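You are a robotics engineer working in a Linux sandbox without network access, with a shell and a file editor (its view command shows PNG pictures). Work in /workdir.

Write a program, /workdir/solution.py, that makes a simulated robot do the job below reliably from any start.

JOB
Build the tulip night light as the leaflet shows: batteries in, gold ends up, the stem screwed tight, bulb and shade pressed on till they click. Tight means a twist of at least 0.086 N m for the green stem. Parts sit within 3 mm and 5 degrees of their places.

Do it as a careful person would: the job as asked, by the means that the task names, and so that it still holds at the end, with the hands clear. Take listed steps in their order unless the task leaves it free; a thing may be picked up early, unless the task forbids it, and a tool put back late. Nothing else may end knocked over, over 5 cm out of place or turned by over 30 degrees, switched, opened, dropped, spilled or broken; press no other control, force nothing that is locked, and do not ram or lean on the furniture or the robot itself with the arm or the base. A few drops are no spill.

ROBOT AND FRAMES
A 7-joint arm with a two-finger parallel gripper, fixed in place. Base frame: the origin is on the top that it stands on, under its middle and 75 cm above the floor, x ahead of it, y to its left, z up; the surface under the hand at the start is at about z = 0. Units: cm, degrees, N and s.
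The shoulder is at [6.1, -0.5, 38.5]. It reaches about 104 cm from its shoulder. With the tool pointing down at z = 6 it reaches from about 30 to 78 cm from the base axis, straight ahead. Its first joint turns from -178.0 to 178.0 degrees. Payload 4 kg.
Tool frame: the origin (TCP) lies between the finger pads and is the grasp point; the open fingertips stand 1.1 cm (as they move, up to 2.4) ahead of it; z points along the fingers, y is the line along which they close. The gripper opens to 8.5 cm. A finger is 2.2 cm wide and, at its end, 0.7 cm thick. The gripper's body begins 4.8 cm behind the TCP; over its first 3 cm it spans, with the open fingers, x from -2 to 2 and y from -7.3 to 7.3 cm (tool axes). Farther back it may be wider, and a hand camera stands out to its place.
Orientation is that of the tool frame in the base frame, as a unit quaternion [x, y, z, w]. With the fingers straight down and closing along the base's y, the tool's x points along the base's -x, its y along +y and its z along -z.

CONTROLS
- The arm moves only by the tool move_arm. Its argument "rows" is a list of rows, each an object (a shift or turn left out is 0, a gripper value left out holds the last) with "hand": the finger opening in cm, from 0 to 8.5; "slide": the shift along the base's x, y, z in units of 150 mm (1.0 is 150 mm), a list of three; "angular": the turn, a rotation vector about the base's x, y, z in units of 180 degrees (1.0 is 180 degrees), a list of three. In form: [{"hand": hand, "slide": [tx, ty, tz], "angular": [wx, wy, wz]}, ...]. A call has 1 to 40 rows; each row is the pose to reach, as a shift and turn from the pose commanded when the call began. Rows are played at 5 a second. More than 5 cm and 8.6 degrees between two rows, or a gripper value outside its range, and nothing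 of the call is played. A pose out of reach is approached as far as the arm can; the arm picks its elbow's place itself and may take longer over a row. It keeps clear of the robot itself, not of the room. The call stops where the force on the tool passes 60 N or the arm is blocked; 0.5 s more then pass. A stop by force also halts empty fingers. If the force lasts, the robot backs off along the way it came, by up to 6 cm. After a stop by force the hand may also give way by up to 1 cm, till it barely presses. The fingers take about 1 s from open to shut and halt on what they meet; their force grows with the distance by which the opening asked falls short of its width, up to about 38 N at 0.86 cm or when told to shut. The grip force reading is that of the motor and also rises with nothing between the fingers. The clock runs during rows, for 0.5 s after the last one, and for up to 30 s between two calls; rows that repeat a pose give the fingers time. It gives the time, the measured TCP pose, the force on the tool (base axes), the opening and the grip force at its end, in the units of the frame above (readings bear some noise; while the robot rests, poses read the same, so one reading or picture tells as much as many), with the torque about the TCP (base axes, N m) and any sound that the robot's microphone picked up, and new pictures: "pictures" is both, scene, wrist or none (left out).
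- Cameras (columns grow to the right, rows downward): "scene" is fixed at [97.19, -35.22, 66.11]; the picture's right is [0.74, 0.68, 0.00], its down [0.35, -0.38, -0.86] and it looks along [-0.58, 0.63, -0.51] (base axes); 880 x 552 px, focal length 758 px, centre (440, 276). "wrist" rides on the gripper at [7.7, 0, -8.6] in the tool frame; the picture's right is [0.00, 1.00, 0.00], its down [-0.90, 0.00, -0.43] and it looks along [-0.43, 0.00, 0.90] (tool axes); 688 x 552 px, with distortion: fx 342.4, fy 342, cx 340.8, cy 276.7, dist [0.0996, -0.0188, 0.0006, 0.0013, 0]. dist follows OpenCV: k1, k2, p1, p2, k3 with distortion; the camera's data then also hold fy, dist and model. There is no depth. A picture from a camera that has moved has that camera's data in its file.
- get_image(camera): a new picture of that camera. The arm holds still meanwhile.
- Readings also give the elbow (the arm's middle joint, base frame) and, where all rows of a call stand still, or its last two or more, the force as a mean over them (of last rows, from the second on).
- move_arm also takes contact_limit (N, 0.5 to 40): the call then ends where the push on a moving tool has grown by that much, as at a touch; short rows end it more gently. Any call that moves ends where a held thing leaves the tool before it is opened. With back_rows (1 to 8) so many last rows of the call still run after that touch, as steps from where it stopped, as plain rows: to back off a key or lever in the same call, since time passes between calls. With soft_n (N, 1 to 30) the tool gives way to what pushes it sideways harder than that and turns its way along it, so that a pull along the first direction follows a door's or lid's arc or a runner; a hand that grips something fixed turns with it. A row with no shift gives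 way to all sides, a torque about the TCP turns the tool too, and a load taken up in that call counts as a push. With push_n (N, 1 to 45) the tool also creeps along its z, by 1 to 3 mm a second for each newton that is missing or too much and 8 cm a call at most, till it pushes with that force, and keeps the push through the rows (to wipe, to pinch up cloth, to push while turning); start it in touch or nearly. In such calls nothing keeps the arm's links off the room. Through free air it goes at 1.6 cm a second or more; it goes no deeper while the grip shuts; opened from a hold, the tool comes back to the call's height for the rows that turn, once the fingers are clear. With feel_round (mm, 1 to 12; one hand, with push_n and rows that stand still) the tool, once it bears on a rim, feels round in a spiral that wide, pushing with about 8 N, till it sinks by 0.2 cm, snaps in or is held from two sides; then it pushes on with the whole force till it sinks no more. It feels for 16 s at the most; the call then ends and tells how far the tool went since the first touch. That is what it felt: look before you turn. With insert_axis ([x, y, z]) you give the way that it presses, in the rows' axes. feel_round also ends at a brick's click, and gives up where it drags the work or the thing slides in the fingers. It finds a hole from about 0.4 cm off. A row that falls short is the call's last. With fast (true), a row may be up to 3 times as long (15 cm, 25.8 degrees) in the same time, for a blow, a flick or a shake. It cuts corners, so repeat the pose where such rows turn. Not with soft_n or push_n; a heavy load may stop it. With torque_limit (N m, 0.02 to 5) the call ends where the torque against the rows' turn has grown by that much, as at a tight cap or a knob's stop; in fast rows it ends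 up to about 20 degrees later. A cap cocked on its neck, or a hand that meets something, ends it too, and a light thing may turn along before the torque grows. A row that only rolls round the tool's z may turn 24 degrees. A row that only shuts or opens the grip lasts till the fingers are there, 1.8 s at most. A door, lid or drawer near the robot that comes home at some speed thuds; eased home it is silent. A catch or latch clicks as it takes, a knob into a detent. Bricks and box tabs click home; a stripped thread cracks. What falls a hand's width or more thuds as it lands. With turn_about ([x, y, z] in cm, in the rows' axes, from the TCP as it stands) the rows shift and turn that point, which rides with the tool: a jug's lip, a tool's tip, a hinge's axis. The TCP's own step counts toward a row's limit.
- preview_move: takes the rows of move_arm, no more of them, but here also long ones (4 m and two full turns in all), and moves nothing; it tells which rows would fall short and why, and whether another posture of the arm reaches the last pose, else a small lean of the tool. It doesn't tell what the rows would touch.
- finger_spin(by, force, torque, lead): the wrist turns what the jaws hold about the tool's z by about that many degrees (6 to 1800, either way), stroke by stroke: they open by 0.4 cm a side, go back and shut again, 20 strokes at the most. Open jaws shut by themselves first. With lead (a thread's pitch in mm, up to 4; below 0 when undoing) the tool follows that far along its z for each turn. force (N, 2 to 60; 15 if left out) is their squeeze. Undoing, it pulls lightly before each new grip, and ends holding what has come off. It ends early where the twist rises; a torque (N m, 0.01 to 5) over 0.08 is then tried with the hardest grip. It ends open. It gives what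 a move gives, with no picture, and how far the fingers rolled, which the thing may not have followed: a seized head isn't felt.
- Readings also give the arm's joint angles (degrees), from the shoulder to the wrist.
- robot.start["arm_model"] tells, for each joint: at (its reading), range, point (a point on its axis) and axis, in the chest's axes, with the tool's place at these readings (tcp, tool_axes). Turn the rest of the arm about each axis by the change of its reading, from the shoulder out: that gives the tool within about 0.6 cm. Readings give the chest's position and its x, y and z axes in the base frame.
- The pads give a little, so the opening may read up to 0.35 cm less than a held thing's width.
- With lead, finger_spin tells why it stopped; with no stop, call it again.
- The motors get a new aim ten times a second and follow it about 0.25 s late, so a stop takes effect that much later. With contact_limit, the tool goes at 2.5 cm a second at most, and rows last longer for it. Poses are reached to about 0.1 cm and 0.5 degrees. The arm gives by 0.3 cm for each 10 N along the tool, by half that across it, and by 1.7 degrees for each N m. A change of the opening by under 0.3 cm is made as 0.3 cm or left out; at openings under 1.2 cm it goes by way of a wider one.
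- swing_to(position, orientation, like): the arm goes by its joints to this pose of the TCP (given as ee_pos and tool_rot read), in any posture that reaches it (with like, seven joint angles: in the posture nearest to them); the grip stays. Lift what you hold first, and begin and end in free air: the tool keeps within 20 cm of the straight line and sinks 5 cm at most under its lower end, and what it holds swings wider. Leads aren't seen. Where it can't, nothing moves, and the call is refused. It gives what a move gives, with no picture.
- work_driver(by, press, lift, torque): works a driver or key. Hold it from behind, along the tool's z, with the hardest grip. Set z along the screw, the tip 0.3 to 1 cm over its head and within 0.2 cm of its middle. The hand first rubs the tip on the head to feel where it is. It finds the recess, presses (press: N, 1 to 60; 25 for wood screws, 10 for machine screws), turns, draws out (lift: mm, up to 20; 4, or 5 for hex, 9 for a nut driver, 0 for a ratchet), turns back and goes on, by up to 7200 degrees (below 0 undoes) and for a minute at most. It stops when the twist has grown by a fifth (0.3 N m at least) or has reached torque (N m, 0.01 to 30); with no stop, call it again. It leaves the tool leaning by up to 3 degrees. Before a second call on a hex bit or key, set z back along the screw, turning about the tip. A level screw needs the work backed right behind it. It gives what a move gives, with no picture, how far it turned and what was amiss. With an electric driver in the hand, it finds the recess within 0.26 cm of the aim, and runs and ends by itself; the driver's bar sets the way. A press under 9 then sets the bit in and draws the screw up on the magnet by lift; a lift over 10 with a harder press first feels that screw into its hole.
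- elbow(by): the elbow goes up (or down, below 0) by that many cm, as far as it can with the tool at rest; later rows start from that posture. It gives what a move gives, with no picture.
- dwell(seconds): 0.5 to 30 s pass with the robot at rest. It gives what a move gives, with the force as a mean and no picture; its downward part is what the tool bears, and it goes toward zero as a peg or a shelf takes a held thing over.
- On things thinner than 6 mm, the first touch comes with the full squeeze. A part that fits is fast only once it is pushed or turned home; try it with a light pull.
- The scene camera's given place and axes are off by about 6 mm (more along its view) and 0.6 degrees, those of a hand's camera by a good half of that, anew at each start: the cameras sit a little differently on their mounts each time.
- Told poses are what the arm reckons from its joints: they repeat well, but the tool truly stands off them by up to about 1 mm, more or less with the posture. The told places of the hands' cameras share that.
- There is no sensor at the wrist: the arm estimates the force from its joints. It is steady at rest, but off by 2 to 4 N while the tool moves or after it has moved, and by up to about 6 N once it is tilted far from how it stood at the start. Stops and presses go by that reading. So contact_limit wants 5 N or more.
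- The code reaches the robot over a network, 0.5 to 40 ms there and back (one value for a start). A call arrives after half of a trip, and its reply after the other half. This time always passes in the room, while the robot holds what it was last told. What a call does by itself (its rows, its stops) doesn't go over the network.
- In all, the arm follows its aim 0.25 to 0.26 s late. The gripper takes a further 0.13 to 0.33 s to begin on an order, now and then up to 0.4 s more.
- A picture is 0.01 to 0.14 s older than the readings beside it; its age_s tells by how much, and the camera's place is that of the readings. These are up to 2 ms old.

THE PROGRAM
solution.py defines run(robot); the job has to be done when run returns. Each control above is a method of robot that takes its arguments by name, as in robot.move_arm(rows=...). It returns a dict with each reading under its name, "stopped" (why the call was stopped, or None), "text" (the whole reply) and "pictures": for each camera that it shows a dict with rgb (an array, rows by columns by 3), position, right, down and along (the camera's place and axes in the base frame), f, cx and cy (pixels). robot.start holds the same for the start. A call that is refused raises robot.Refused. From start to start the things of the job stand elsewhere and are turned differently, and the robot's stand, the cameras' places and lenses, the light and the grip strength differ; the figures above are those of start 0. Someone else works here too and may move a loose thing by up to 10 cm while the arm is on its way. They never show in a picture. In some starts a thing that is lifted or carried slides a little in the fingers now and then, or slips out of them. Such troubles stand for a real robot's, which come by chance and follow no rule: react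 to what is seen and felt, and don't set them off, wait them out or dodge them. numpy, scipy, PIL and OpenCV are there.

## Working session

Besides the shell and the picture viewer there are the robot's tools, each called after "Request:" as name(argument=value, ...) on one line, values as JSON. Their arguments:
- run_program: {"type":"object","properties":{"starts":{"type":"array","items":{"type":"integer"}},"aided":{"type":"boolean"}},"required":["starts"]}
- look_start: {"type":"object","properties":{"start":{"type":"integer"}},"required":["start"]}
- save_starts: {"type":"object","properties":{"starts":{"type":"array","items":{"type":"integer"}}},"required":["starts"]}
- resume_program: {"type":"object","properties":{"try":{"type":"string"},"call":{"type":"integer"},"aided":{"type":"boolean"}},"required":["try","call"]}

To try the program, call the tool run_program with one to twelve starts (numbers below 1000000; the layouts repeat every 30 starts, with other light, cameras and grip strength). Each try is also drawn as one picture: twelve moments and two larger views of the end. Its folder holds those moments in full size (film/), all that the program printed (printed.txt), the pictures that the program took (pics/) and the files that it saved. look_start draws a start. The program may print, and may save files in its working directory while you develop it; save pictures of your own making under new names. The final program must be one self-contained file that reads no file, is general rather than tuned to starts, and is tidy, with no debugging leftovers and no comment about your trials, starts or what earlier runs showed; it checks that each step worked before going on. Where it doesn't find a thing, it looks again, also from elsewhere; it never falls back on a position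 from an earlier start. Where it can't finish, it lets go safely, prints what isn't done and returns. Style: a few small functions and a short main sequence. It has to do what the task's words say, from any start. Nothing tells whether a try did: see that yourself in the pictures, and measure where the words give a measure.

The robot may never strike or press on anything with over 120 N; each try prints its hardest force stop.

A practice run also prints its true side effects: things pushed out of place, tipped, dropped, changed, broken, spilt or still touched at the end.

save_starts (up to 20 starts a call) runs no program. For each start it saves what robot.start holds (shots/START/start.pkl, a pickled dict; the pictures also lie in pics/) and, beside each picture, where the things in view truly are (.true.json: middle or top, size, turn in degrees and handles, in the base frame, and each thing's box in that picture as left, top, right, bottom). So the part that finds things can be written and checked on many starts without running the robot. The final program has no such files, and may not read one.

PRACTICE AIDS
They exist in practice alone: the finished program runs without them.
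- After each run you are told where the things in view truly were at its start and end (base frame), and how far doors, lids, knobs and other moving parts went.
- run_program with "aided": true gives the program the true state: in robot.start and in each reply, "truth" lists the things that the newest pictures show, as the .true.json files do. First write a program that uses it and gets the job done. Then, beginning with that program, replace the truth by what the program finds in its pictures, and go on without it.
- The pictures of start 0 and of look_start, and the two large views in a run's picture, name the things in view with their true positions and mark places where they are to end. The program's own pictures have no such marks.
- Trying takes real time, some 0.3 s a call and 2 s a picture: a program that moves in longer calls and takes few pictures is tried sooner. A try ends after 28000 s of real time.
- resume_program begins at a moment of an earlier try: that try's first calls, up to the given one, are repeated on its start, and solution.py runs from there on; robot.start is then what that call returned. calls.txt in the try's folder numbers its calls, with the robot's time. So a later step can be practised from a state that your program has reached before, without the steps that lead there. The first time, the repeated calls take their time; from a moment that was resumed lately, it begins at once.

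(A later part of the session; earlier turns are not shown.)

View /tmp/g0.png

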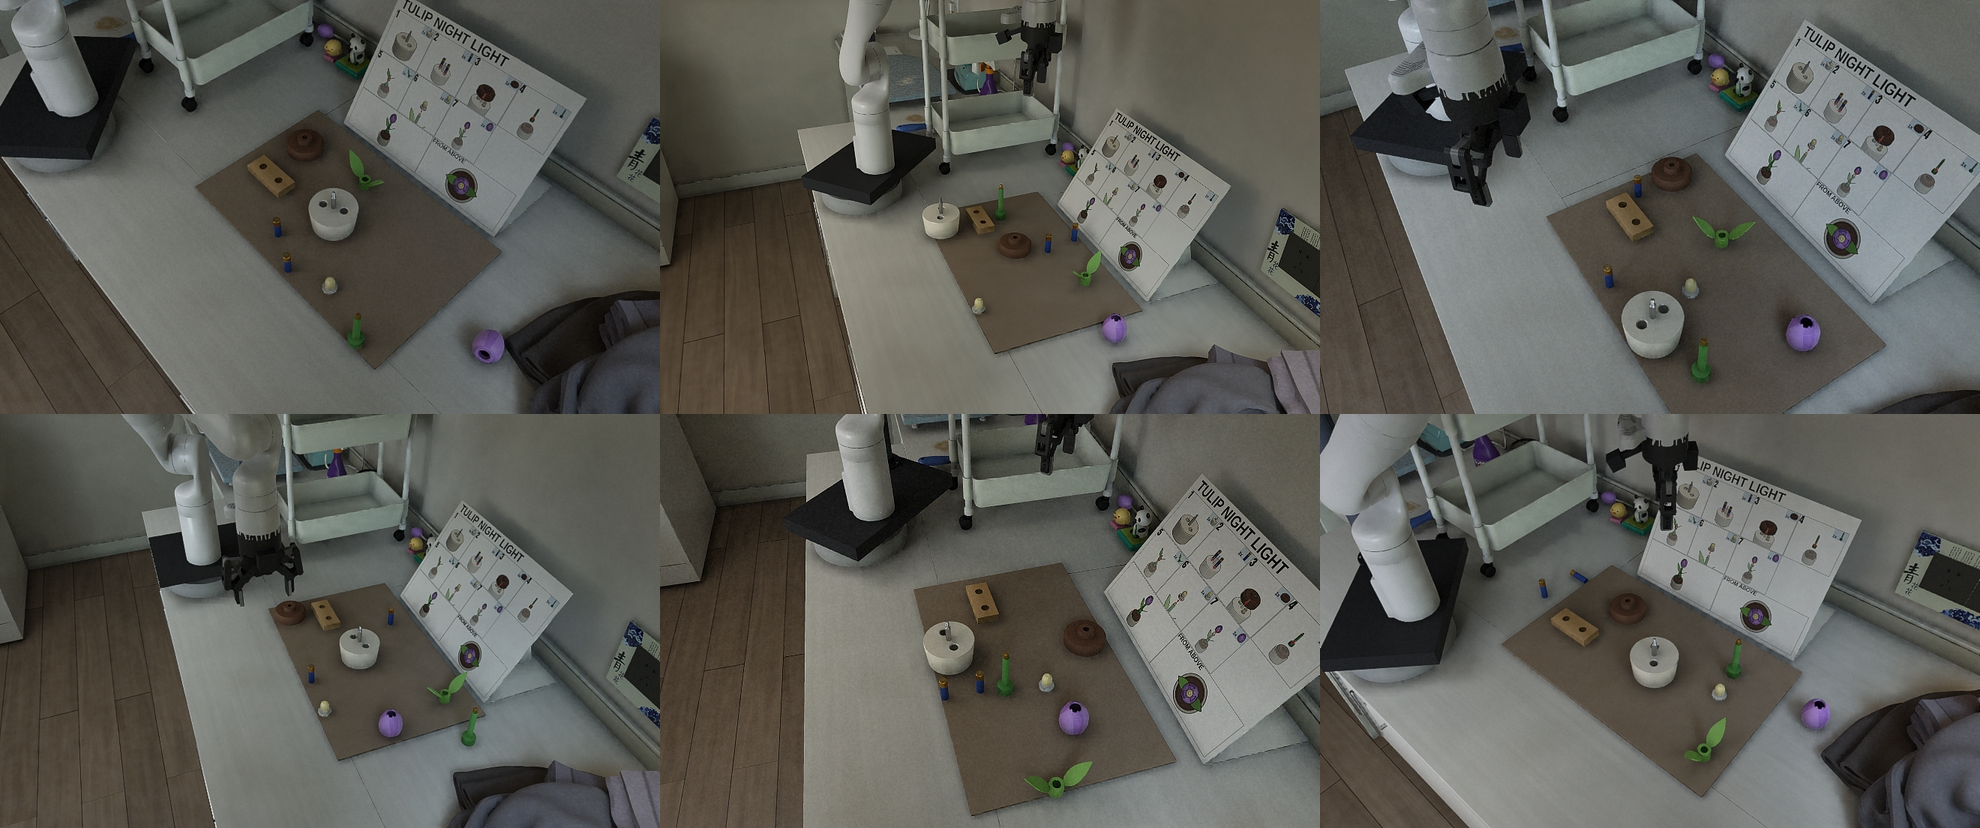

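View /tmp/g1.png

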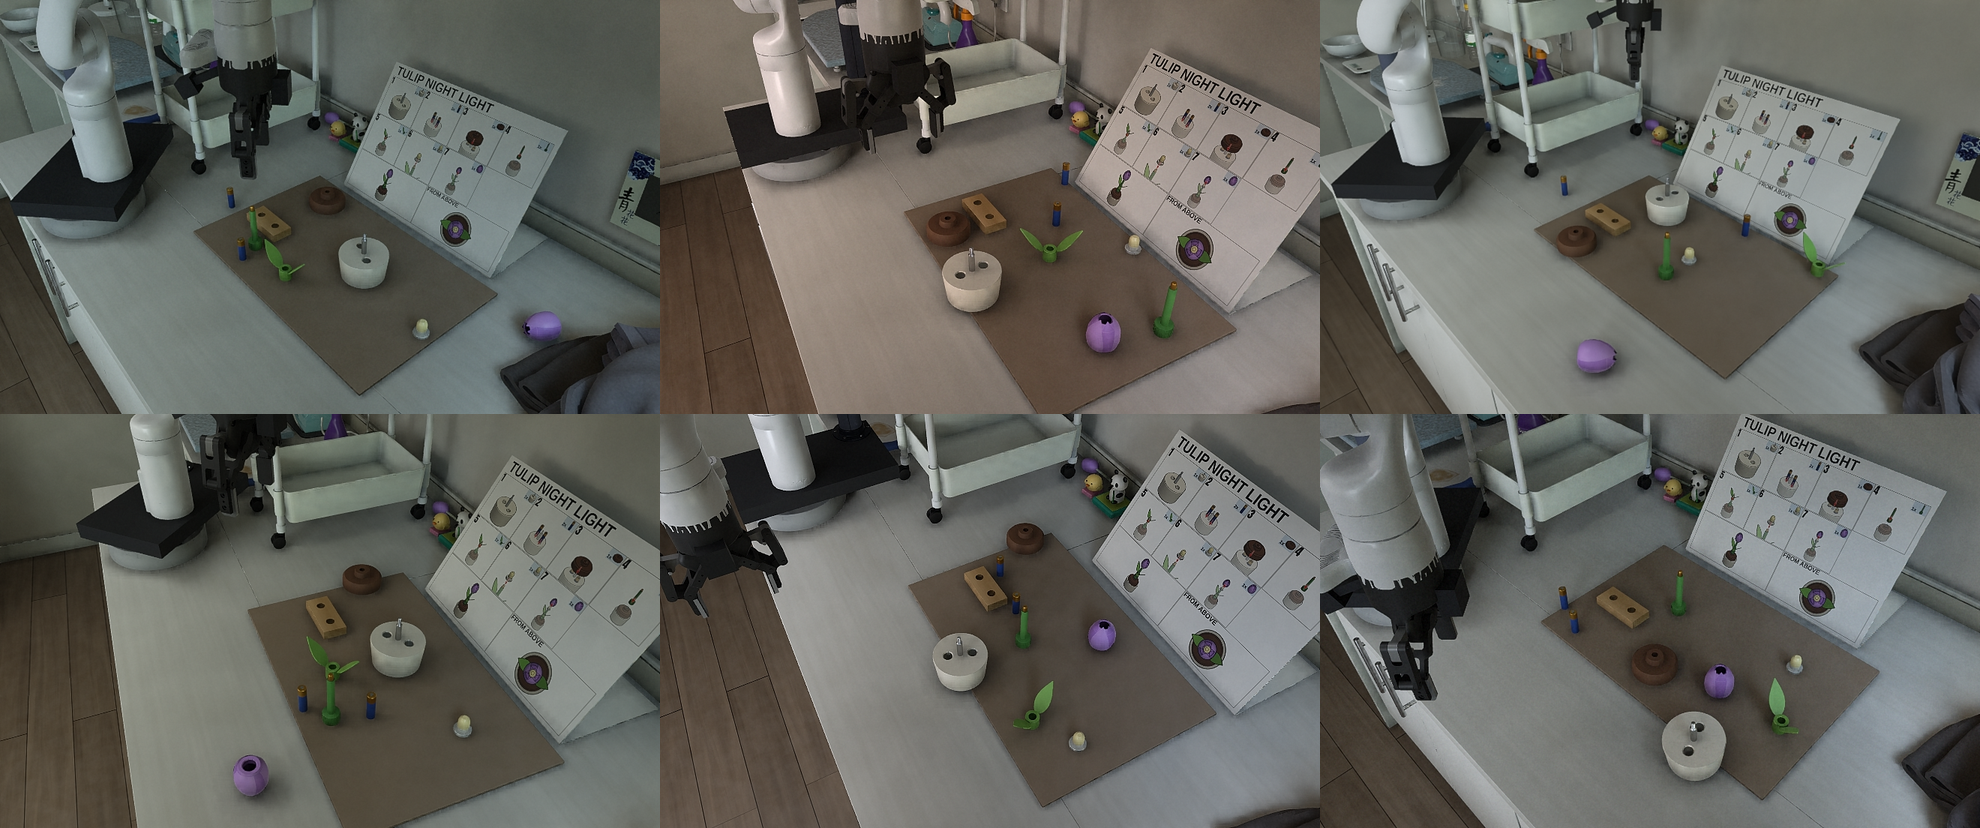

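View /tmp/g2.png

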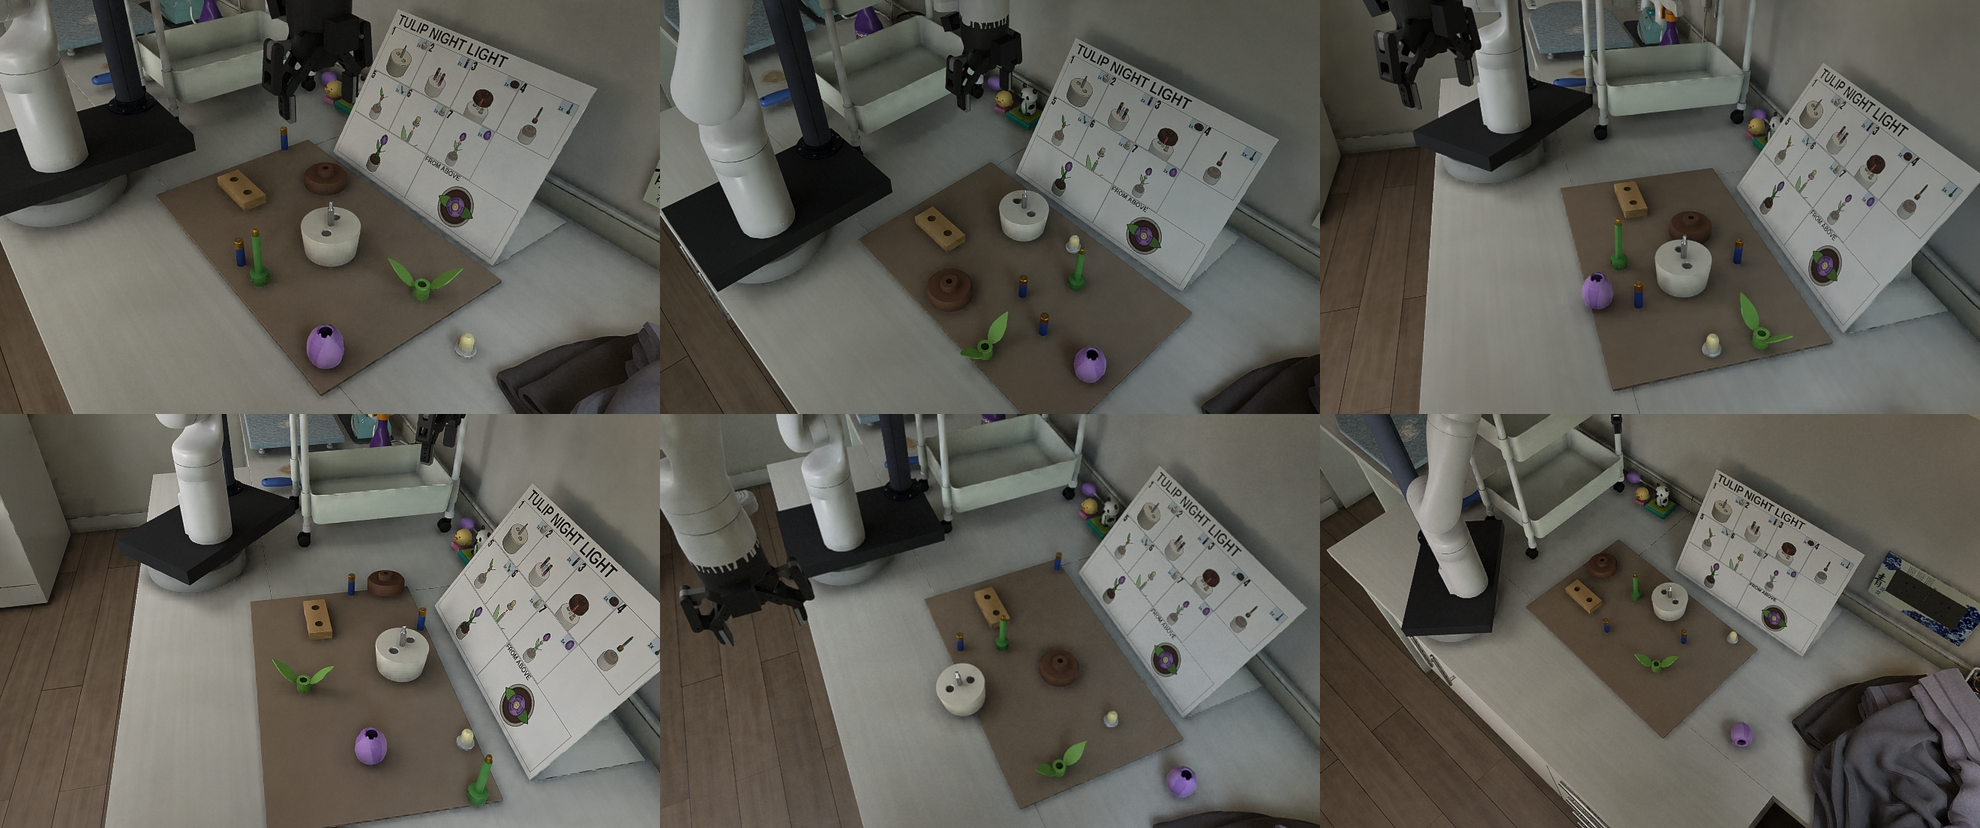

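```bash
cd /workdir && python3 -c "
import json,pickle,math
N=['pot','battery','cover','ring','stem','bulb','shade','mat','stand']
for s in range(30):
    t=json.load(open(f'shots/{s}/pics/000_scene.true.json'))['things']
    d=pickle.load(open(f'shots/{s}/start.pkl','rb'))
    print(s,[round(v) for v in d['ee_pos']],' | '.join('%s %.0f,%.0f r%.0f,%.1f'%(x['name'].split()[-1][:4],x['centre'][0],x['centre'][1],math.hypot(*x['centre'][:2]),x['foot_top_z'][0])+(' TILT%d'%x['tilt'] if x['tilt'] else '') for x in t if x['name'].split()[-1] in N[:7]))
print()
import collections
S=collections.defaultdict(set)
for s in range(30):
    for x in json.load(open(f'shots/{s}/pics/000_scene.true.json'))['things']: S[x['name']].add(tuple(x.get('size',[])))
for k in S: print(k,S[k])
print(open('shots/4/pics/000_scene.true.json').read()[1200:])
"

```

```text
0 [53, -12, 31] pot 49,27 r56,0.6 | batt 15,34 r37,0.0 | batt 62,28 r68,0.6 | cove 27,38 r47,0.6 | ring 36,15 r39,0.6 | stem 51,38 r64,0.6 | bulb 60,36 r70,0.6 | shad 70,44 r83,0.6
1 [24, -43, 28] pot 46,-23 r52,0.6 | batt 54,1 r54,0.6 | batt 50,-4 r50,0.6 | cove 42,12 r43,0.6 | ring 73,-35 r81,0.0 | stem 53,-33 r62,0.6 | bulb 65,-14 r67,0.6 | shad 38,-18 r41,0.6
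2 [48, 16, 32] pot 63,30 r70,0.6 | batt 50,25 r55,0.6 | batt 45,38 r59,0.6 | cove 26,40 r47,0.6 | ring 39,16 r43,0.6 | stem 42,27 r50,0.6 | bulb 74,40 r84,0.6 | shad 52,14 r54,0.6
3 [45, 3, 36] pot 30,41 r50,0.6 | batt 41,32 r53,0.6 | batt 41,36 r55,0.6 | cove 37,16 r40,0.6 | ring 69,30 r76,0.6 | stem 52,29 r59,0.6 | bulb 57,19 r60,0.6 | shad 47,0 r47,-0.9 TILT109
4 [50, 21, 35] pot 51,-30 r59,0.6 | batt 69,-20 r71,0.6 | batt 49,-18 r52,0.6 | cove 43,-1 r43,0.6 | ring 59,-11 r60,0.6 | stem 86,-39 r95,0.0 | bulb 48,-12 r49,0.6 | shad 71,-36 r80,0.6
5 [56, -8, 32] pot 32,-12 r35,0.6 | batt 49,-19 r53,0.6 | batt 63,-6 r64,0.6 | cove 43,5 r43,0.6 | ring 46,-12 r48,0.6 | stem 41,-22 r47,0.6 | bulb 57,-11 r58,0.6 | shad 67,-21 r70,0.6
6 [53, -13, 32] pot 57,-25 r62,0.6 | batt 49,-28 r57,0.6 | batt 46,10 r47,0.6 | cove 50,3 r50,0.6 | ring 58,-4 r58,0.6 | stem 62,-42 r74,0.6 | bulb 53,-13 r54,0.6 | shad 79,-23 r82,0.6
7 [31, -45, 26] pot 68,-15 r69,0.6 | batt 36,-11 r38,0.6 | batt 40,-20 r44,0.6 | cove 53,1 r53,0.6 | ring 55,-31 r63,0.6 | stem 63,-25 r68,0.6 | bulb 55,-21 r59,0.6 | shad 71,-34 r79,0.6
8 [44, 8, 37] pot 60,-22 r64,0.6 | batt 50,-25 r56,0.6 | batt 52,-32 r62,0.6 | cove 53,-2 r53,0.6 | ring 66,-12 r67,0.6 | stem 65,-46 r80,0.6 | bulb 60,-36 r70,0.6 | shad 87,-46 r98,-1.6 TILT109
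9 [47, 8, 37] pot 29,-7 r30,0.6 | batt 57,-5 r57,0.6 | batt 61,2 r61,0.6 | cove 49,-7 r49,0.6 | ring 68,-12 r69,0.6 | stem 40,4 r41,0.6 | bulb 50,-30 r58,0.6 | shad 78,-26 r82,0.0
10 [36, -33, 30] pot 56,-35 r66,0.6 | batt 47,-27 r54,0.6 | batt 46,-6 r46,0.6 | cove 51,0 r51,0.6 | ring 63,-14 r65,0.6 | stem 65,-40 r76,0.6 | bulb 60,-25 r65,0.6 | shad 78,-30 r84,0.6
11 [54, 5, 30] pot 48,28 r55,0.6 | batt 39,40 r56,0.6 | batt 52,15 r54,0.6 | cove 27,17 r32,0.6 | ring 67,40 r78,0.6 | stem 78,39 r88,0.0 | bulb 61,14 r63,0.6 | shad 71,25 r75,0.6
12 [44, 12, 28] pot 40,-20 r45,0.6 | batt 44,-28 r53,0.6 | batt 49,-24 r55,0.6 | cove 60,-3 r60,0.6 | ring 69,-34 r77,0.6 | stem 53,-22 r57,0.6 | bulb 59,-17 r61,0.6 | shad 66,-22 r70,0.6
13 [55, 1, 29] pot 52,-13 r54,0.6 | batt 29,11 r31,0.0 | batt 37,17 r41,-0.1 TILT90 | cove 48,4 r48,0.6 | ring 59,-33 r67,0.6 | stem 68,-15 r69,0.6 | bulb 64,-20 r67,0.6 | shad 80,-27 r85,0.0
14 [45, -29, 33] pot 60,-16 r63,0.6 | batt 30,3 r30,0.0 | batt 37,-14 r40,0.6 | cove 51,6 r52,0.6 | ring 46,-19 r50,0.6 | stem 38,-10 r40,0.6 | bulb 71,-30 r77,0.6 | shad 91,-28 r95,-1.0 TILT90
15 [54, 7, 29] pot 59,15 r60,0.6 | batt 39,46 r60,0.6 | batt 50,36 r61,0.6 | cove 42,18 r46,0.6 | ring 57,30 r65,0.6 | stem 79,36 r87,0.6 | bulb 62,44 r76,0.6 | shad 77,27 r81,0.6
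16 [52, 5, 29] pot 60,-8 r60,0.6 | batt 76,-14 r77,0.6 | batt 36,1 r36,0.0 | cove 42,-19 r46,0.6 | ring 88,-26 r92,0.6 | stem 60,-28 r66,0.6 | bulb 64,-23 r68,0.6 | shad 49,-48 r69,-0.7 TILT90
17 [45, -30, 36] pot 63,-16 r65,0.6 | batt 63,-30 r70,0.6 | batt 53,-33 r62,0.6 | cove 49,3 r49,0.6 | ring 54,-24 r59,0.6 | stem 58,-33 r66,0.6 | bulb 77,-27 r82,0.6 | shad 52,-48 r71,0.0 TILT180
18 [55, -16, 28] pot 62,12 r64,0.6 | batt 44,30 r53,0.6 | batt 55,27 r61,0.6 | cove 38,39 r55,0.6 | ring 77,18 r79,0.6 | stem 62,25 r67,0.6 | bulb 84,22 r87,0.6 | shad 69,37 r78,0.6
19 [24, -44, 28] pot 55,-40 r68,-0.2 TILT6 | batt 32,-6 r33,0.6 | batt 35,-13 r37,0.6 | cove 50,-22 r54,0.6 | ring 69,-35 r77,0.6 | stem 54,-8 r55,0.6 | bulb 74,-22 r77,0.6 | shad 60,-27 r66,0.6
20 [45, 26, 29] pot 43,30 r52,0.6 | batt 38,16 r41,0.6 | batt 12,40 r42,0.6 | cove 27,40 r48,0.6 | ring 59,34 r68,0.6 | stem 42,17 r45,0.6 | bulb 70,32 r77,0.0 | shad 60,16 r62,0.6
21 [22, 37, 27] pot 31,38 r49,0.6 | batt 50,24 r56,0.6 | batt 43,27 r50,0.6 | cove 34,18 r38,0.6 | ring 47,14 r49,0.6 | stem 48,35 r59,0.6 | bulb 41,41 r58,0.6 | shad 60,24 r65,0.6
22 [27, -33, 35] pot 56,-16 r58,0.6 | batt 62,-6 r62,0.6 | batt 52,-24 r58,0.6 | cove 51,-3 r51,0.6 | ring 72,-22 r75,0.6 | stem 45,-18 r48,0.6 | bulb 66,-27 r72,0.6 | shad 46,-27 r54,0.6
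23 [47, 18, 32] pot 55,-4 r55,0.6 | batt 53,8 r54,0.6 | batt 36,10 r37,0.6 | cove 40,16 r43,-0.2 TILT8 | ring 43,-18 r47,0.6 | stem 76,-21 r79,0.6 | bulb 71,-13 r72,0.6 | shad 60,-23 r64,0.6
24 [50, -16, 36] pot 50,11 r51,-0.1 TILT7 | batt 38,15 r41,0.6 | batt 25,45 r52,0.6 | cove 51,32 r60,0.6 | ring 70,22 r74,0.6 | stem 41,24 r47,0.6 | bulb 65,36 r74,0.6 | shad 81,40 r90,0.0
25 [45, 30, 35] pot 57,-4 r57,0.6 | batt 60,-14 r61,0.6 | batt 40,-10 r41,0.6 | cove 39,11 r40,0.6 | ring 52,-22 r56,0.6 | stem 48,0 r48,0.6 | bulb 72,-14 r73,0.6 | shad 70,-41 r81,-0.9 TILT109
26 [25, -44, 32] pot 62,-14 r63,0.6 | batt 51,-22 r56,0.6 | batt 40,-7 r40,0.6 | cove 48,2 r49,0.6 | ring 57,-34 r66,0.6 | stem 90,-37 r98,-0.5 TILT86 | bulb 68,-40 r79,0.6 | shad 79,-21 r81,0.6
27 [54, -1, 30] pot 44,-28 r52,0.6 | batt 32,-11 r34,0.6 | batt 36,-17 r40,0.6 | cove 44,4 r44,0.6 | ring 61,-22 r65,0.6 | stem 65,-31 r72,0.6 | bulb 72,-24 r76,0.6 | shad 63,-39 r74,0.6
28 [54, 9, 31] pot 55,31 r63,0.6 | batt 36,39 r53,0.6 | batt 45,32 r55,0.6 | cove 24,39 r46,0.6 | ring 80,35 r87,0.0 | stem 60,19 r63,0.6 | bulb 68,25 r72,0.6 | shad 50,12 r52,0.6
29 [32, -44, 33] pot 45,-22 r50,0.6 | batt 29,-5 r29,0.6 | batt 51,-16 r53,0.6 | cove 32,12 r35,-0.1 TILT5 | ring 71,-14 r72,0.6 | stem 84,-24 r87,-1.2 TILT96 | bulb 63,0 r63,0.6 | shad 33,-14 r36,0.6

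cream lamp pot {(8.9, 9.3, 9.7)}
blue battery {(1.4, 1.4, 5.0)}
brown battery cover {(8.0, 8.0, 3.4)}
green leaf ring {(10.6, 2.6, 6.4)}
green stem {(2.8, 2.8, 10.0)}
white bulb {(2.8, 2.8, 3.0)}
purple tulip shade {(4.7, 4.5, 5.3)}
brown work mat {(52.0, 34.0, 0.6)}
battery stand {(10.0, 4.4, 1.8)}
cream trolley {(23.5, 37.6, 68.4)}
toy panda {(4.2, 3.6, 6.4)}
yellow toy chick {(4.0, 4.2, 4.9)}
trolley castor {()}
trolley wheel {()}
green toy stand {(7.5, 7.0, 1.8)}
purple toy tulip {(11.0, 3.4, 3.4)}
night light leaflet {(42.0, 19.3, 26.5)}
top white drawer unit drawer {()}
ntre": [71.4, -36.3, 3.3], "size": [4.7, 4.5, 5.3], "yaw": -61.0, "tilt": 0, "foot_top_z": [0.6, 5.9], "box": [495, 357, 525, 393]}, {"name": "cream trolley", "centre": [32.7, 29.2, 38.2], "size": [23.5, 37.6, 68.4], "yaw": -45.0, "tilt": 0, "foot_top_z": [4.0, 72.4], "box": [315, 0, 514, 191]}, {"name": "toy panda", "centre": [64.0, 26.5, 5.0], "size": [4.2, 3.6, 6.4], "yaw": -45.0, "tilt": 0, "foot_top_z": [1.8, 8.2], "box": [531, 157, 550, 191]}, {"name": "yellow toy chick", "centre": [58.1, 29.9, 2.5], "size": [4.0, 4.2, 4.9], "yaw": -35.0, "tilt": 0, "foot_top_z": [0.0, 4.9], "box": [509, 164, 530, 188]}, {"name": "trolley castor", "centre": [51.4, 34.9, 2.8], "moves": "turns", "axis": [0.0, 0.0, 1.0], "pivot": [51.7, 35.2, 0.0], "now": 0.0, "shut_open": [0.0, 360.0], "box": [492, 156, 502, 163]}, {"name": "trolley wheel", "centre": [51.1, 34.6, 1.5], "moves": "turns", "axis": [0.71, -0.71, 0.0], "pivot": [51.1, 34.6, 1.5], "now": 0.0, "shut_open": [0.0, 360.0], "box": [488, 158, 503, 172]}, {"name": "green toy stand", "centre": [63.6, 26.1, 0.9], "size": [7.5, 7.0, 1.8], "yaw": -42.0, "tilt": 0, "foot_top_z": [0.0, 1.8], "box": [518, 181, 536, 201]}, {"name": "purple toy tulip", "centre": [58.2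, 36.8, 2.0], "size": [11.0, 3.4, 3.4], "yaw": -36.0, "tilt": 35, "foot_top_z": [-1.3, 5.2], "box": [510, 153, 535, 172]}, {"name": "trolley castor", "centre": [26.4, 9.9, 2.8], "moves": "turns", "axis": [0.0, 0.0, 1.0], "pivot": [26.7, 10.2, 0.0], "now": 0.0, "shut_open": [0.0, 360.0], "box": [356, 191, 368, 198]}]}
```

Request:
look_start(start=33)

```text
time: 0.0
ee_pos: [16.67, 44.47, 33.79]
tool_rot: [-0.001, 1.0, -0.001, 0.0]
contact_force: [0.0, 0.0, 0.0]
moment: [0.0, 0.0, 0.0]
gripper_width: 8.51
gripper_force: 0.0
joint angles: [70.9, 24.0, -8.0, 89.2, 3.5, 67.1, 100.5]
elbow: [12.1, 15.91, 76.99]
chest position: [-0.01, 0.01, 38.47]
chest axes: [[1.0, 0.0, 0.0], [0.0, 1.0, 0.0], [0.0, 0.0, 1.0]]
pictures: runs/003_start33/pics/000_scene.png, runs/003_start33/pics/000_wrist.png
```

View /workdir/runs/003_start33/pics/000_scene.png

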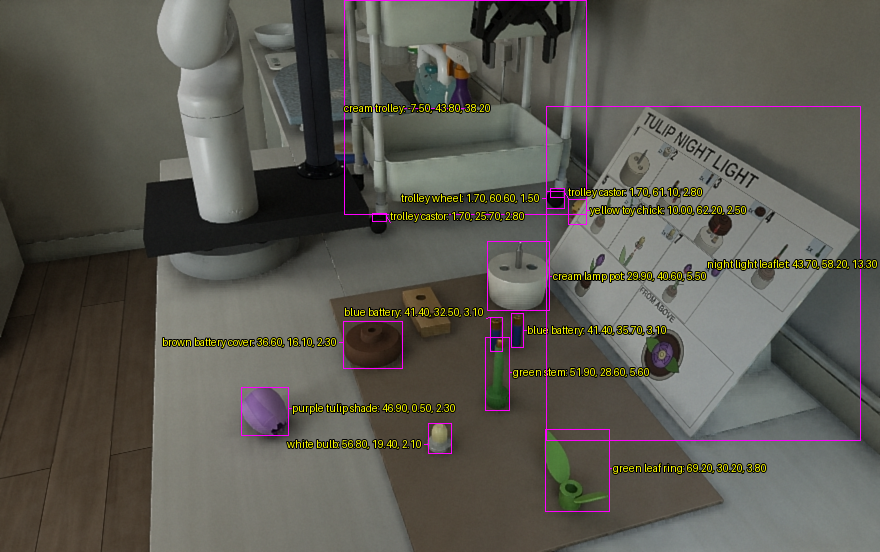

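Request:
save_starts(starts=[33,34,38,43,44,46,47,49,55,56,59,63,68,73,74,86,89,94,98,116])

```text
shots/33: start.pkl, pics/000_scene.true.json, pics/000_wrist.true.json
shots/34: start.pkl, pics/000_scene.true.json, pics/000_wrist.true.json
shots/38: start.pkl, pics/000_scene.true.json, pics/000_wrist.true.json
shots/43: start.pkl, pics/000_scene.true.json, pics/000_wrist.true.json
shots/44: start.pkl, pics/000_scene.true.json, pics/000_wrist.true.json
shots/46: start.pkl, pics/000_scene.true.json, pics/000_wrist.true.json
shots/47: start.pkl, pics/000_scene.true.json, pics/000_wrist.true.json
shots/49: start.pkl, pics/000_scene.true.json, pics/000_wrist.true.json
shots/55: start.pkl, pics/000_scene.true.json, pics/000_wrist.true.json
shots/56: start.pkl, pics/000_scene.true.json, pics/000_wrist.true.json
shots/59: start.pkl, pics/000_scene.true.json, pics/000_wrist.true.json
shots/63: start.pkl, pics/000_scene.true.json, pics/000_wrist.true.json
shots/68: start.pkl, pics/000_scene.true.json, pics/000_wrist.true.json
shots/73: start.pkl, pics/000_scene.true.json, pics/000_wrist.true.json
shots/74: start.pkl, pics/000_scene.true.json, pics/000_wrist.true.json
shots/86: start.pkl, pics/000_scene.true.json, pics/000_wrist.true.json
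shots/89: start.pkl, pics/000_scene.true.json, pics/000_wrist.true.json
shots/94: start.pkl, pics/000_scene.true.json, pics/000_wrist.true.json
shots/98: start.pkl, pics/000_scene.true.json, pics/000_wrist.true.json
shots/116: start.pkl, pics/000_scene.true.json, pics/000_wrist.true.json
```

```bash
cd /workdir && python3 -c "
import json,pickle,math,os
N=['pot','battery','cover','ring','stem','bulb','shade','mat','stand']
for s in sorted(map(int,os.listdir('shots')),key=lambda s:(s%30,s)):
    if s%30 not in (3,4,8,13,14,16,17,19,25,26,29): continue
    t=json.load(open(f'shots/{s}/pics/000_scene.true.json'))['things']
    d=pickle.load(open(f'shots/{s}/start.pkl','rb'))
    print(s,[round(v) for v in d['ee_pos']],' | '.join('%s %.0f,%.0f r%.0f'%(x['name'].split()[-1][:4],x['centre'][0],x['centre'][1],math.hypot(*x['centre'][:2]))+(' TILT%d'%x['tilt'] if x['tilt'] else '') for x in t if x['name'].split()[-1] in N[:7]))
for s in range(30):
    d=pickle.load(open(f'shots/{s}/start.pkl','rb'))
    p=d['pictures']['scene'];w=d['pictures']['wrist']
    print(s,p['position'],p['f'],p['rgb'].shape,p.get('dist'),'|',w['f'],w['cx'],w['cy'],w['dist'][:2],w['rgb'].shape, (w['position']-d['ee_pos']).round(1))
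"

```

```text
3 [45, 3, 36] pot 30,41 r50 | batt 41,32 r53 | batt 41,36 r55 | cove 37,16 r40 | ring 69,30 r76 | stem 52,29 r59 | bulb 57,19 r60 | shad 47,0 r47 TILT109
33 [17, 44, 34] pot 30,41 r50 | batt 41,32 r53 | batt 41,36 r55 | cove 37,16 r40 | ring 69,30 r76 | stem 52,29 r59 | bulb 57,19 r60 | shad 47,0 r47 TILT109
63 [10, 45, 33] pot 30,41 r50 | batt 41,32 r53 | batt 41,36 r55 | cove 37,16 r40 | ring 69,30 r76 | stem 52,29 r59 | bulb 57,19 r60 | shad 47,0 r47 TILT109
4 [50, 21, 35] pot 51,-30 r59 | batt 69,-20 r71 | batt 49,-18 r52 | cove 43,-1 r43 | ring 59,-11 r60 | stem 86,-39 r95 | bulb 48,-12 r49 | shad 71,-36 r80
34 [34, -36, 31] pot 51,-30 r59 | batt 69,-20 r71 | batt 49,-18 r52 | cove 43,-1 r43 | ring 59,-11 r60 | stem 86,-39 r95 | bulb 48,-12 r49 | shad 71,-36 r80
94 [54, -17, 30] pot 51,-30 r59 | batt 69,-20 r71 | batt 49,-18 r52 | cove 43,-1 r43 | ring 59,-11 r60 | stem 86,-39 r95 | bulb 48,-12 r49 | shad 71,-36 r80
8 [44, 8, 37] pot 60,-22 r64 | batt 50,-25 r56 | batt 52,-32 r62 | cove 53,-2 r53 | ring 66,-12 r67 | stem 65,-46 r80 | bulb 60,-36 r70 | shad 87,-46 r98 TILT109
38 [43, 1, 37] pot 60,-22 r64 | batt 50,-25 r56 | batt 52,-32 r62 | cove 53,-2 r53 | ring 66,-12 r67 | stem 65,-46 r80 | bulb 60,-36 r70 | shad 87,-46 r98 TILT109
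68 [29, -45, 28] pot 60,-22 r64 | batt 50,-25 r56 | batt 52,-32 r62 | cove 53,-2 r53 | ring 66,-12 r67 | stem 65,-46 r80 | bulb 60,-36 r70 | shad 87,-46 r98 TILT109
98 [48, -24, 33] pot 60,-22 r64 | batt 50,-25 r56 | batt 52,-32 r62 | cove 53,-2 r53 | ring 66,-12 r67 | stem 65,-46 r80 | bulb 60,-36 r70 | shad 87,-46 r98 TILT109
13 [55, 1, 29] pot 52,-13 r54 | batt 29,11 r31 | batt 37,17 r41 TILT90 | cove 48,4 r48 | ring 59,-33 r67 | stem 68,-15 r69 | bulb 64,-20 r67 | shad 80,-27 r85
43 [29, -35, 37] pot 52,-13 r54 | batt 29,11 r31 | batt 37,17 r41 TILT90 | cove 48,4 r48 | ring 59,-33 r67 | stem 68,-15 r69 | bulb 64,-20 r67 | shad 80,-27 r85
73 [53, -11, 27] pot 52,-13 r54 | batt 29,11 r31 | batt 37,17 r41 TILT90 | cove 48,4 r48 | ring 59,-33 r67 | stem 68,-15 r69 | bulb 64,-20 r67 | shad 80,-27 r85
14 [45, -29, 33] pot 60,-16 r63 | batt 30,3 r30 | batt 37,-14 r40 | cove 51,6 r52 | ring 46,-19 r50 | stem 38,-10 r40 | bulb 71,-30 r77 | shad 91,-28 r95 TILT90
44 [34, -26, 34] pot 60,-16 r63 | batt 30,3 r30 | batt 37,-14 r40 | cove 51,5 r52 | ring 46,-19 r50 | stem 38,-10 r40 | bulb 71,-30 r77 | shad 91,-28 r95 TILT90
74 [53, -28, 28] pot 60,-16 r63 | batt 30,3 r30 | batt 37,-14 r40 | cove 51,6 r52 | ring 46,-19 r50 | stem 38,-10 r40 | bulb 71,-30 r77 | shad 91,-28 r95 TILT90
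16 [52, 5, 29] pot 60,-8 r60 | batt 76,-14 r77 | batt 36,1 r36 | cove 42,-19 r46 | ring 88,-26 r92 | stem 60,-28 r66 | bulb 64,-23 r68 | shad 49,-48 r69 TILT90
46 [53, -11, 35] pot 60,-8 r60 | batt 76,-14 r77 | batt 36,1 r36 | cove 42,-19 r46 | ring 88,-26 r92 | stem 60,-28 r66 | bulb 64,-23 r68 | shad 49,-48 r69 TILT90
17 [45, -30, 36] pot 63,-16 r65 | batt 63,-30 r70 | batt 53,-33 r62 | cove 49,3 r49 | ring 54,-24 r59 | stem 58,-33 r66 | bulb 77,-27 r82 | shad 52,-48 r71 TILT180
47 [39, -39, 30] pot 63,-16 r65 | batt 63,-30 r70 | batt 53,-33 r62 | cove 49,3 r49 | ring 54,-24 r59 | stem 58,-33 r66 | bulb 77,-27 r82 | shad 52,-48 r71 TILT180
19 [24, -44, 28] pot 55,-40 r68 TILT6 | batt 32,-6 r33 | batt 35,-13 r37 | cove 50,-22 r54 | ring 69,-35 r77 | stem 54,-8 r55 | bulb 74,-22 r77 | shad 60,-27 r66
49 [32, -27, 35] pot 55,-40 r68 TILT6 | batt 32,-6 r33 | batt 35,-13 r37 | cove 50,-22 r54 | ring 69,-35 r77 | stem 54,-8 r55 | bulb 74,-22 r77 | shad 60,-27 r66
25 [45, 30, 35] pot 57,-4 r57 | batt 60,-14 r61 | batt 40,-10 r41 | cove 39,11 r40 | ring 52,-22 r56 | stem 48,0 r48 | bulb 72,-14 r73 | shad 70,-41 r81 TILT109
55 [51, -19, 30] pot 57,-4 r57 | batt 60,-14 r61 | batt 40,-10 r41 | cove 39,11 r40 | ring 52,-22 r56 | stem 48,0 r48 | bulb 72,-14 r73 | shad 70,-41 r81 TILT109
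26 [25, -44, 32] pot 62,-14 r63 | batt 51,-22 r56 | batt 40,-7 r40 | cove 48,2 r49 | ring 57,-34 r66 | stem 90,-37 r98 TILT86 | bulb 68,-40 r79 | shad 79,-21 r81
56 [35, -39, 36] pot 62,-14 r63 | batt 51,-22 r56 | batt 40,-7 r40 | cove 48,2 r49 | ring 57,-34 r66 | stem 90,-37 r98 TILT86 | bulb 67,-40 r79 | shad 79,-21 r81
86 [52, 13, 34] pot 62,-14 r63 | batt 51,-22 r56 | batt 40,-7 r40 | cove 48,2 r49 | ring 57,-34 r66 | stem 90,-37 r98 TILT86 | bulb 67,-40 r79 | shad 79,-21 r81
116 [29, -36, 37] pot 62,-14 r63 | batt 51,-22 r56 | batt 40,-7 r40 | cove 48,2 r49 | ring 57,-34 r66 | stem 90,-37 r98 TILT86 | bulb 68,-40 r79 | shad 79,-21 r81
29 [32, -44, 33] pot 45,-22 r50 | batt 29,-5 r29 | batt 51,-16 r53 | cove 32,12 r35 TILT5 | ring 71,-14 r72 | stem 84,-24 r87 TILT96 | bulb 63,0 r63 | shad 33,-14 r36
59 [23, -40, 33] pot 45,-22 r50 | batt 29,-5 r29 | batt 51,-16 r53 | cove 32,12 r35 TILT5 | ring 71,-14 r72 | stem 84,-24 r87 TILT96 | bulb 63,0 r63 | shad 33,-14 r36
89 [47, 22, 27] pot 45,-22 r50 | batt 29,-5 r29 | batt 51,-16 r53 | cove 32,12 r35 TILT5 | ring 71,-14 r72 | stem 84,-24 r87 TILT96 | bulb 63,0 r63 | shad 33,-14 r36
0 [ 97.19 -35.22  66.11] 758.3 (552, 880, 3) None | 342.4 340.8 276.7 [ 0.0996 -0.0188] (552, 688, 3) [-7.7  0.1  8.5]
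1 [ 55.6  -70.59  89.19] 725.6 (552, 880, 3) None | 342.4 340.8 276.7 [ 0.0996 -0.0188] (552, 688, 3) [-7.6  0.   8.6]
2 [-12.94   2.64  75.53] 708.7 (552, 880, 3) None | 342.4 340.8 276.7 [ 0.0996 -0.0188] (552, 688, 3) [-7.7 -0.1  8.6]
3 [100.88  -5.73  78.11] 710.1 (552, 880, 3) None | 342.4 340.8 276.7 [ 0.0996 -0.0188] (552, 688, 3) [-7.6  0.   8.6]
4 [  87.03 -125.27   91.49] 758.3 (552, 880, 3) None | 342.4 340.8 276.7 [ 0.0996 -0.0188] (552, 688, 3) [-7.6 -0.1  8.5]
5 [ 67.51 -60.59  85.58] 758.3 (552, 880, 3) None | 342.4 340.8 276.7 [ 0.0996 -0.0188] (552, 688, 3) [-7.7 -0.   8.5]
6 [ 55.96 -79.64  71.76] 661.8 (552, 880, 3) None | 342.4 340.8 276.7 [ 0.0996 -0.0188] (552, 688, 3) [-7.7 -0.1  8.5]
7 [-21.79 -22.52  60.81] 758.3 (552, 880, 3) None | 342.4 340.8 276.7 [ 0.0996 -0.0188] (552, 688, 3) [-7.6 -0.   8.6]
8 [ 62.18 -85.45  89.82] 758.3 (552, 880, 3) None | 342.4 340.8 276.7 [ 0.0996 -0.0188] (552, 688, 3) [-7.7  0.   8.5]
9 [  87.   -111.8    83.69] 758.3 (552, 880, 3) None | 342.4 340.8 276.7 [ 0.0996 -0.0188] (552, 688, 3) [-7.7  0.1  8.5]
10 [ 68.56 -79.65  78.42] 758.3 (552, 880, 3) None | 342.4 340.8 276.7 [ 0.0996 -0.0188] (552, 688, 3) [-7.6  0.   8.5]
11 [138.6  -12.81  92.65] 758.3 (552, 880, 3) None | 342.4 340.8 276.7 [ 0.0996 -0.0188] (552, 688, 3) [-7.7 -0.   8.5]
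12 [ 80.85 -72.37  77.13] 713.3 (552, 880, 3) None | 342.4 340.8 276.7 [ 0.0996 -0.0188] (552, 688, 3) [-7.7  0.   8.5]
13 [ 46.37 -77.54  80.61] 692.7 (552, 880, 3) None | 342.4 340.8 276.7 [ 0.0996 -0.0188] (552, 688, 3) [-7.7  0.   8.3]
14 [ 62.43 -97.98  73.5 ] 758.3 (552, 880, 3) None | 342.4 340.8 276.7 [ 0.0996 -0.0188] (552, 688, 3) [-7.6 -0.   8.5]
15 [119.27 -13.01  66.  ] 758.3 (552, 880, 3) None | 342.4 340.8 276.7 [ 0.0996 -0.0188] (552, 688, 3) [-7.7 -0.   8.6]
16 [ 57.44 -98.91  62.7 ] 667.3 (552, 880, 3) None | 342.4 340.8 276.7 [ 0.0996 -0.0188] (552, 688, 3) [-7.7 -0.1  8.5]
17 [ 81.58 -85.61  68.67] 754.7 (552, 880, 3) None | 342.4 340.8 276.7 [ 0.0996 -0.0188] (552, 688, 3) [-7.7  0.   8.5]
18 [116.72  -9.95  82.63] 758.3 (552, 880, 3) None | 342.4 340.8 276.7 [ 0.0996 -0.0188] (552, 688, 3) [-7.7 -0.1  8.5]
19 [ 48.54 -86.35  75.5 ] 758.3 (552, 880, 3) None | 342.4 340.8 276.7 [ 0.0996 -0.0188] (552, 688, 3) [-7.7 -0.   8.5]
20 [ 98.41 -11.84  61.59] 758.3 (552, 880, 3) None | 342.4 340.8 276.7 [ 0.0996 -0.0188] (552, 688, 3) [-7.6 -0.   8.5]
21 [ 83.2  -17.37  81.98] 758.3 (552, 880, 3) None | 342.4 340.8 276.7 [ 0.0996 -0.0188] (552, 688, 3) [-7.6  0.   8.5]
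22 [ 85.04 -80.38  65.77] 758.3 (552, 880, 3) None | 342.4 340.8 276.7 [ 0.0996 -0.0188] (552, 688, 3) [-7.7  0.1  8.5]
23 [ 82.39 -67.25  69.93] 712.6 (552, 880, 3) None | 342.4 340.8 276.7 [ 0.0996 -0.0188] (552, 688, 3) [-7.6 -0.   8.5]
24 [101.14  -5.4   90.91] 710.3 (552, 880, 3) None | 342.4 340.8 276.7 [ 0.0996 -0.0188] (552, 688, 3) [-7.7  0.   8.5]
25 [ 48.76 -89.83 124.09] 758.3 (552, 880, 3) None | 342.4 340.8 276.7 [ 0.0996 -0.0188] (552, 688, 3) [-7.7 -0.   8.5]
26 [  58.96 -101.27   74.24] 758.3 (552, 880, 3) None | 342.4 340.8 276.7 [ 0.0996 -0.0188] (552, 688, 3) [-7.7  0.   8.5]
27 [ 86.22 -76.72  70.34] 758.3 (552, 880, 3) None | 342.4 340.8 276.7 [ 0.0996 -0.0188] (552, 688, 3) [-7.8  0.   8.5]
28 [107.42  -1.49  76.76] 758.3 (552, 880, 3) None | 342.4 340.8 276.7 [ 0.0996 -0.0188] (552, 688, 3) [-7.6  0.1  8.4]
29 [ 65.88 -94.12  66.72] 758.3 (552, 880, 3) None | 342.4 340.8 276.7 [ 0.0996 -0.0188] (552, 688, 3) [-7.7  0.1  8.6]
```

```bash
mkdir -p /workdir/dev && cd /workdir && cat > dev/lib0.py <<'EOF'
import numpy as np, pickle, os, math, time
from scipy.spatial.transform import Rotation as Rot
np.set_printoptions(precision=2, suppress=True, linewidth=160)
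def unit(v):
    v=np.asarray(v,float); return v/np.linalg.norm(v)
def frame(z,xhint):
    z=unit(z); x=np.asarray(xhint,float); x=unit(x-z*(x@z)); return np.column_stack([x,np.cross(z,x),z])
def down(yaw):
    a=math.radians(yaw); return frame([0,0,-1],[math.cos(a),math.sin(a),0])
CAM_P=np.array([7.7,0,-8.6]); CAM_R=np.array([[0,1,0],[-.902,0,-.4316],[-.4316,0,.902]]).T
class Arm:
    def __init__(s,robot):
        s.r=robot; s.last=robot.start; s.n=0; s.log=[]
    @property
    def p(s): return np.array(s.last['ee_pos'],float)
    @property
    def R(s): return Rot.from_quat(s.last['tool_rot']).as_matrix()
    def call(s,name,show=False,**k):
        s.last=getattr(s.r,name)(**k)
        if show: print(name,{a:b for a,b in k.items() if a!='rows'},'->',s.brief())
        return s.last
    def brief(s):
        L=s.last
        extra=[l for l in L['text'].split('\n') if not l.startswith(('time','ee_pos','tool_rot','contact_force:','moment:','gripper_','joint','elbow','chest','pictures'))]
        return 't%.1f p%s F%s M%s w%.2f g%.1f %s'%(L['time'],s.p,L['contact_force'],L['moment'],L['gripper_width'],L['gripper_force'],' | '.join(extra))
    def go(s,p=None,R=None,hand=None,step=3.0,turn=7.0,hold=1,show=False,**k):
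        dp=np.zeros(3) if p is None else np.asarray(p,float)-s.p
        dw=np.zeros(3) if R is None else Rot.from_matrix(R@s.R.T).as_rotvec(degrees=True)
        n=max(1,math.ceil(max(np.linalg.norm(dp)/step,np.linalg.norm(dw)/turn)))
        if n+hold>40:
            s.go(s.p+dp/2,Rot.from_rotvec(dw/2,degrees=True).as_matrix()@s.R,hand,step,turn,0,show,**k)
            return s.go(p,R,hand,step,turn,hold,show,**k)
        rows=[dict(slide=list(dp*min(i+1,n)/n/15),angular=list(dw*min(i+1,n)/n/180)) for i in range(n+hold)]
        if hand is not None:
            for r in rows: r['hand']=hand
        return s.call('move_arm',show,rows=rows,**k)
    def grip(s,w,show=False):
        return s.call('move_arm',show,rows=[dict(hand=w)]*3)
    def swing(s,p,R,show=False,**k):
        return s.call('swing_to',show,position=[float(v) for v in p],orientation=[float(v) for v in Rot.from_matrix(R).as_quat()],**k)
    def snap(s,tag,cam='wrist'):
        r=s.r.get_image(camera=cam)
        d=dict(r); d['pose']=(s.p,s.R)
        pickle.dump(d,open('%s.pkl'%tag,'wb'))
        return r
    def view(s,target,dist,yaw,pitch=0):
        "camera at azimuth yaw from the target; tool pitched"
        R=down(yaw)@Rot.from_euler('y',pitch,degrees=True).as_matrix()
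        along=R@CAM_R[:,2]
        return np.asarray(target,float)-along*dist-R@CAM_P,R
def things(r):
    T={}
    t=r['truth']
    if isinstance(t,dict): t=t.get('things',t)
    for x in t:
        n=x['name'].split()[-1]
        if n=='battery' and n in T: n='battery2'
        T[n]=x
    return T
EOF
cat > dev/e1.py <<'EOF'
def run(robot):
    print(os.getcwd(), os.listdir('.'), os.path.exists('/workdir/dev'))
    print(type(robot.start['truth']), str(robot.start['truth'])[:600])
    print([m for m in dir(robot) if not m.startswith('_')])
    A=Arm(robot); T=things(robot.start)
    A.go([53,10,30],down(180),show=True)
    r=A.snap('a0'); print(list(r.keys()), r['text'])
    for name,yaw,d in [('pot',200,22),('cover',250,20),('ring',200,22),('stem',250,27),('bulb',250,24),('battery2',230,22)]:
        c=np.array(T[name]['centre'])
        p,R=A.view(c,d,yaw)
        A.go([A.p[0],A.p[1],25]); A.go([p[0],p[1],25],R); A.go(p,R,show=True)
        A.snap(name)
    A.go([A.p[0],A.p[1],30])
    p,R=A.view([47,55,12],33,270,-20)
    A.go(p,R,show=True); A.snap('leaflet')
    print(robot.preview_move(rows=[dict(slide=[3,0,0])]))
EOF
cat dev/lib0.py dev/e1.py > solution.py
```

```text
(no output)
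```

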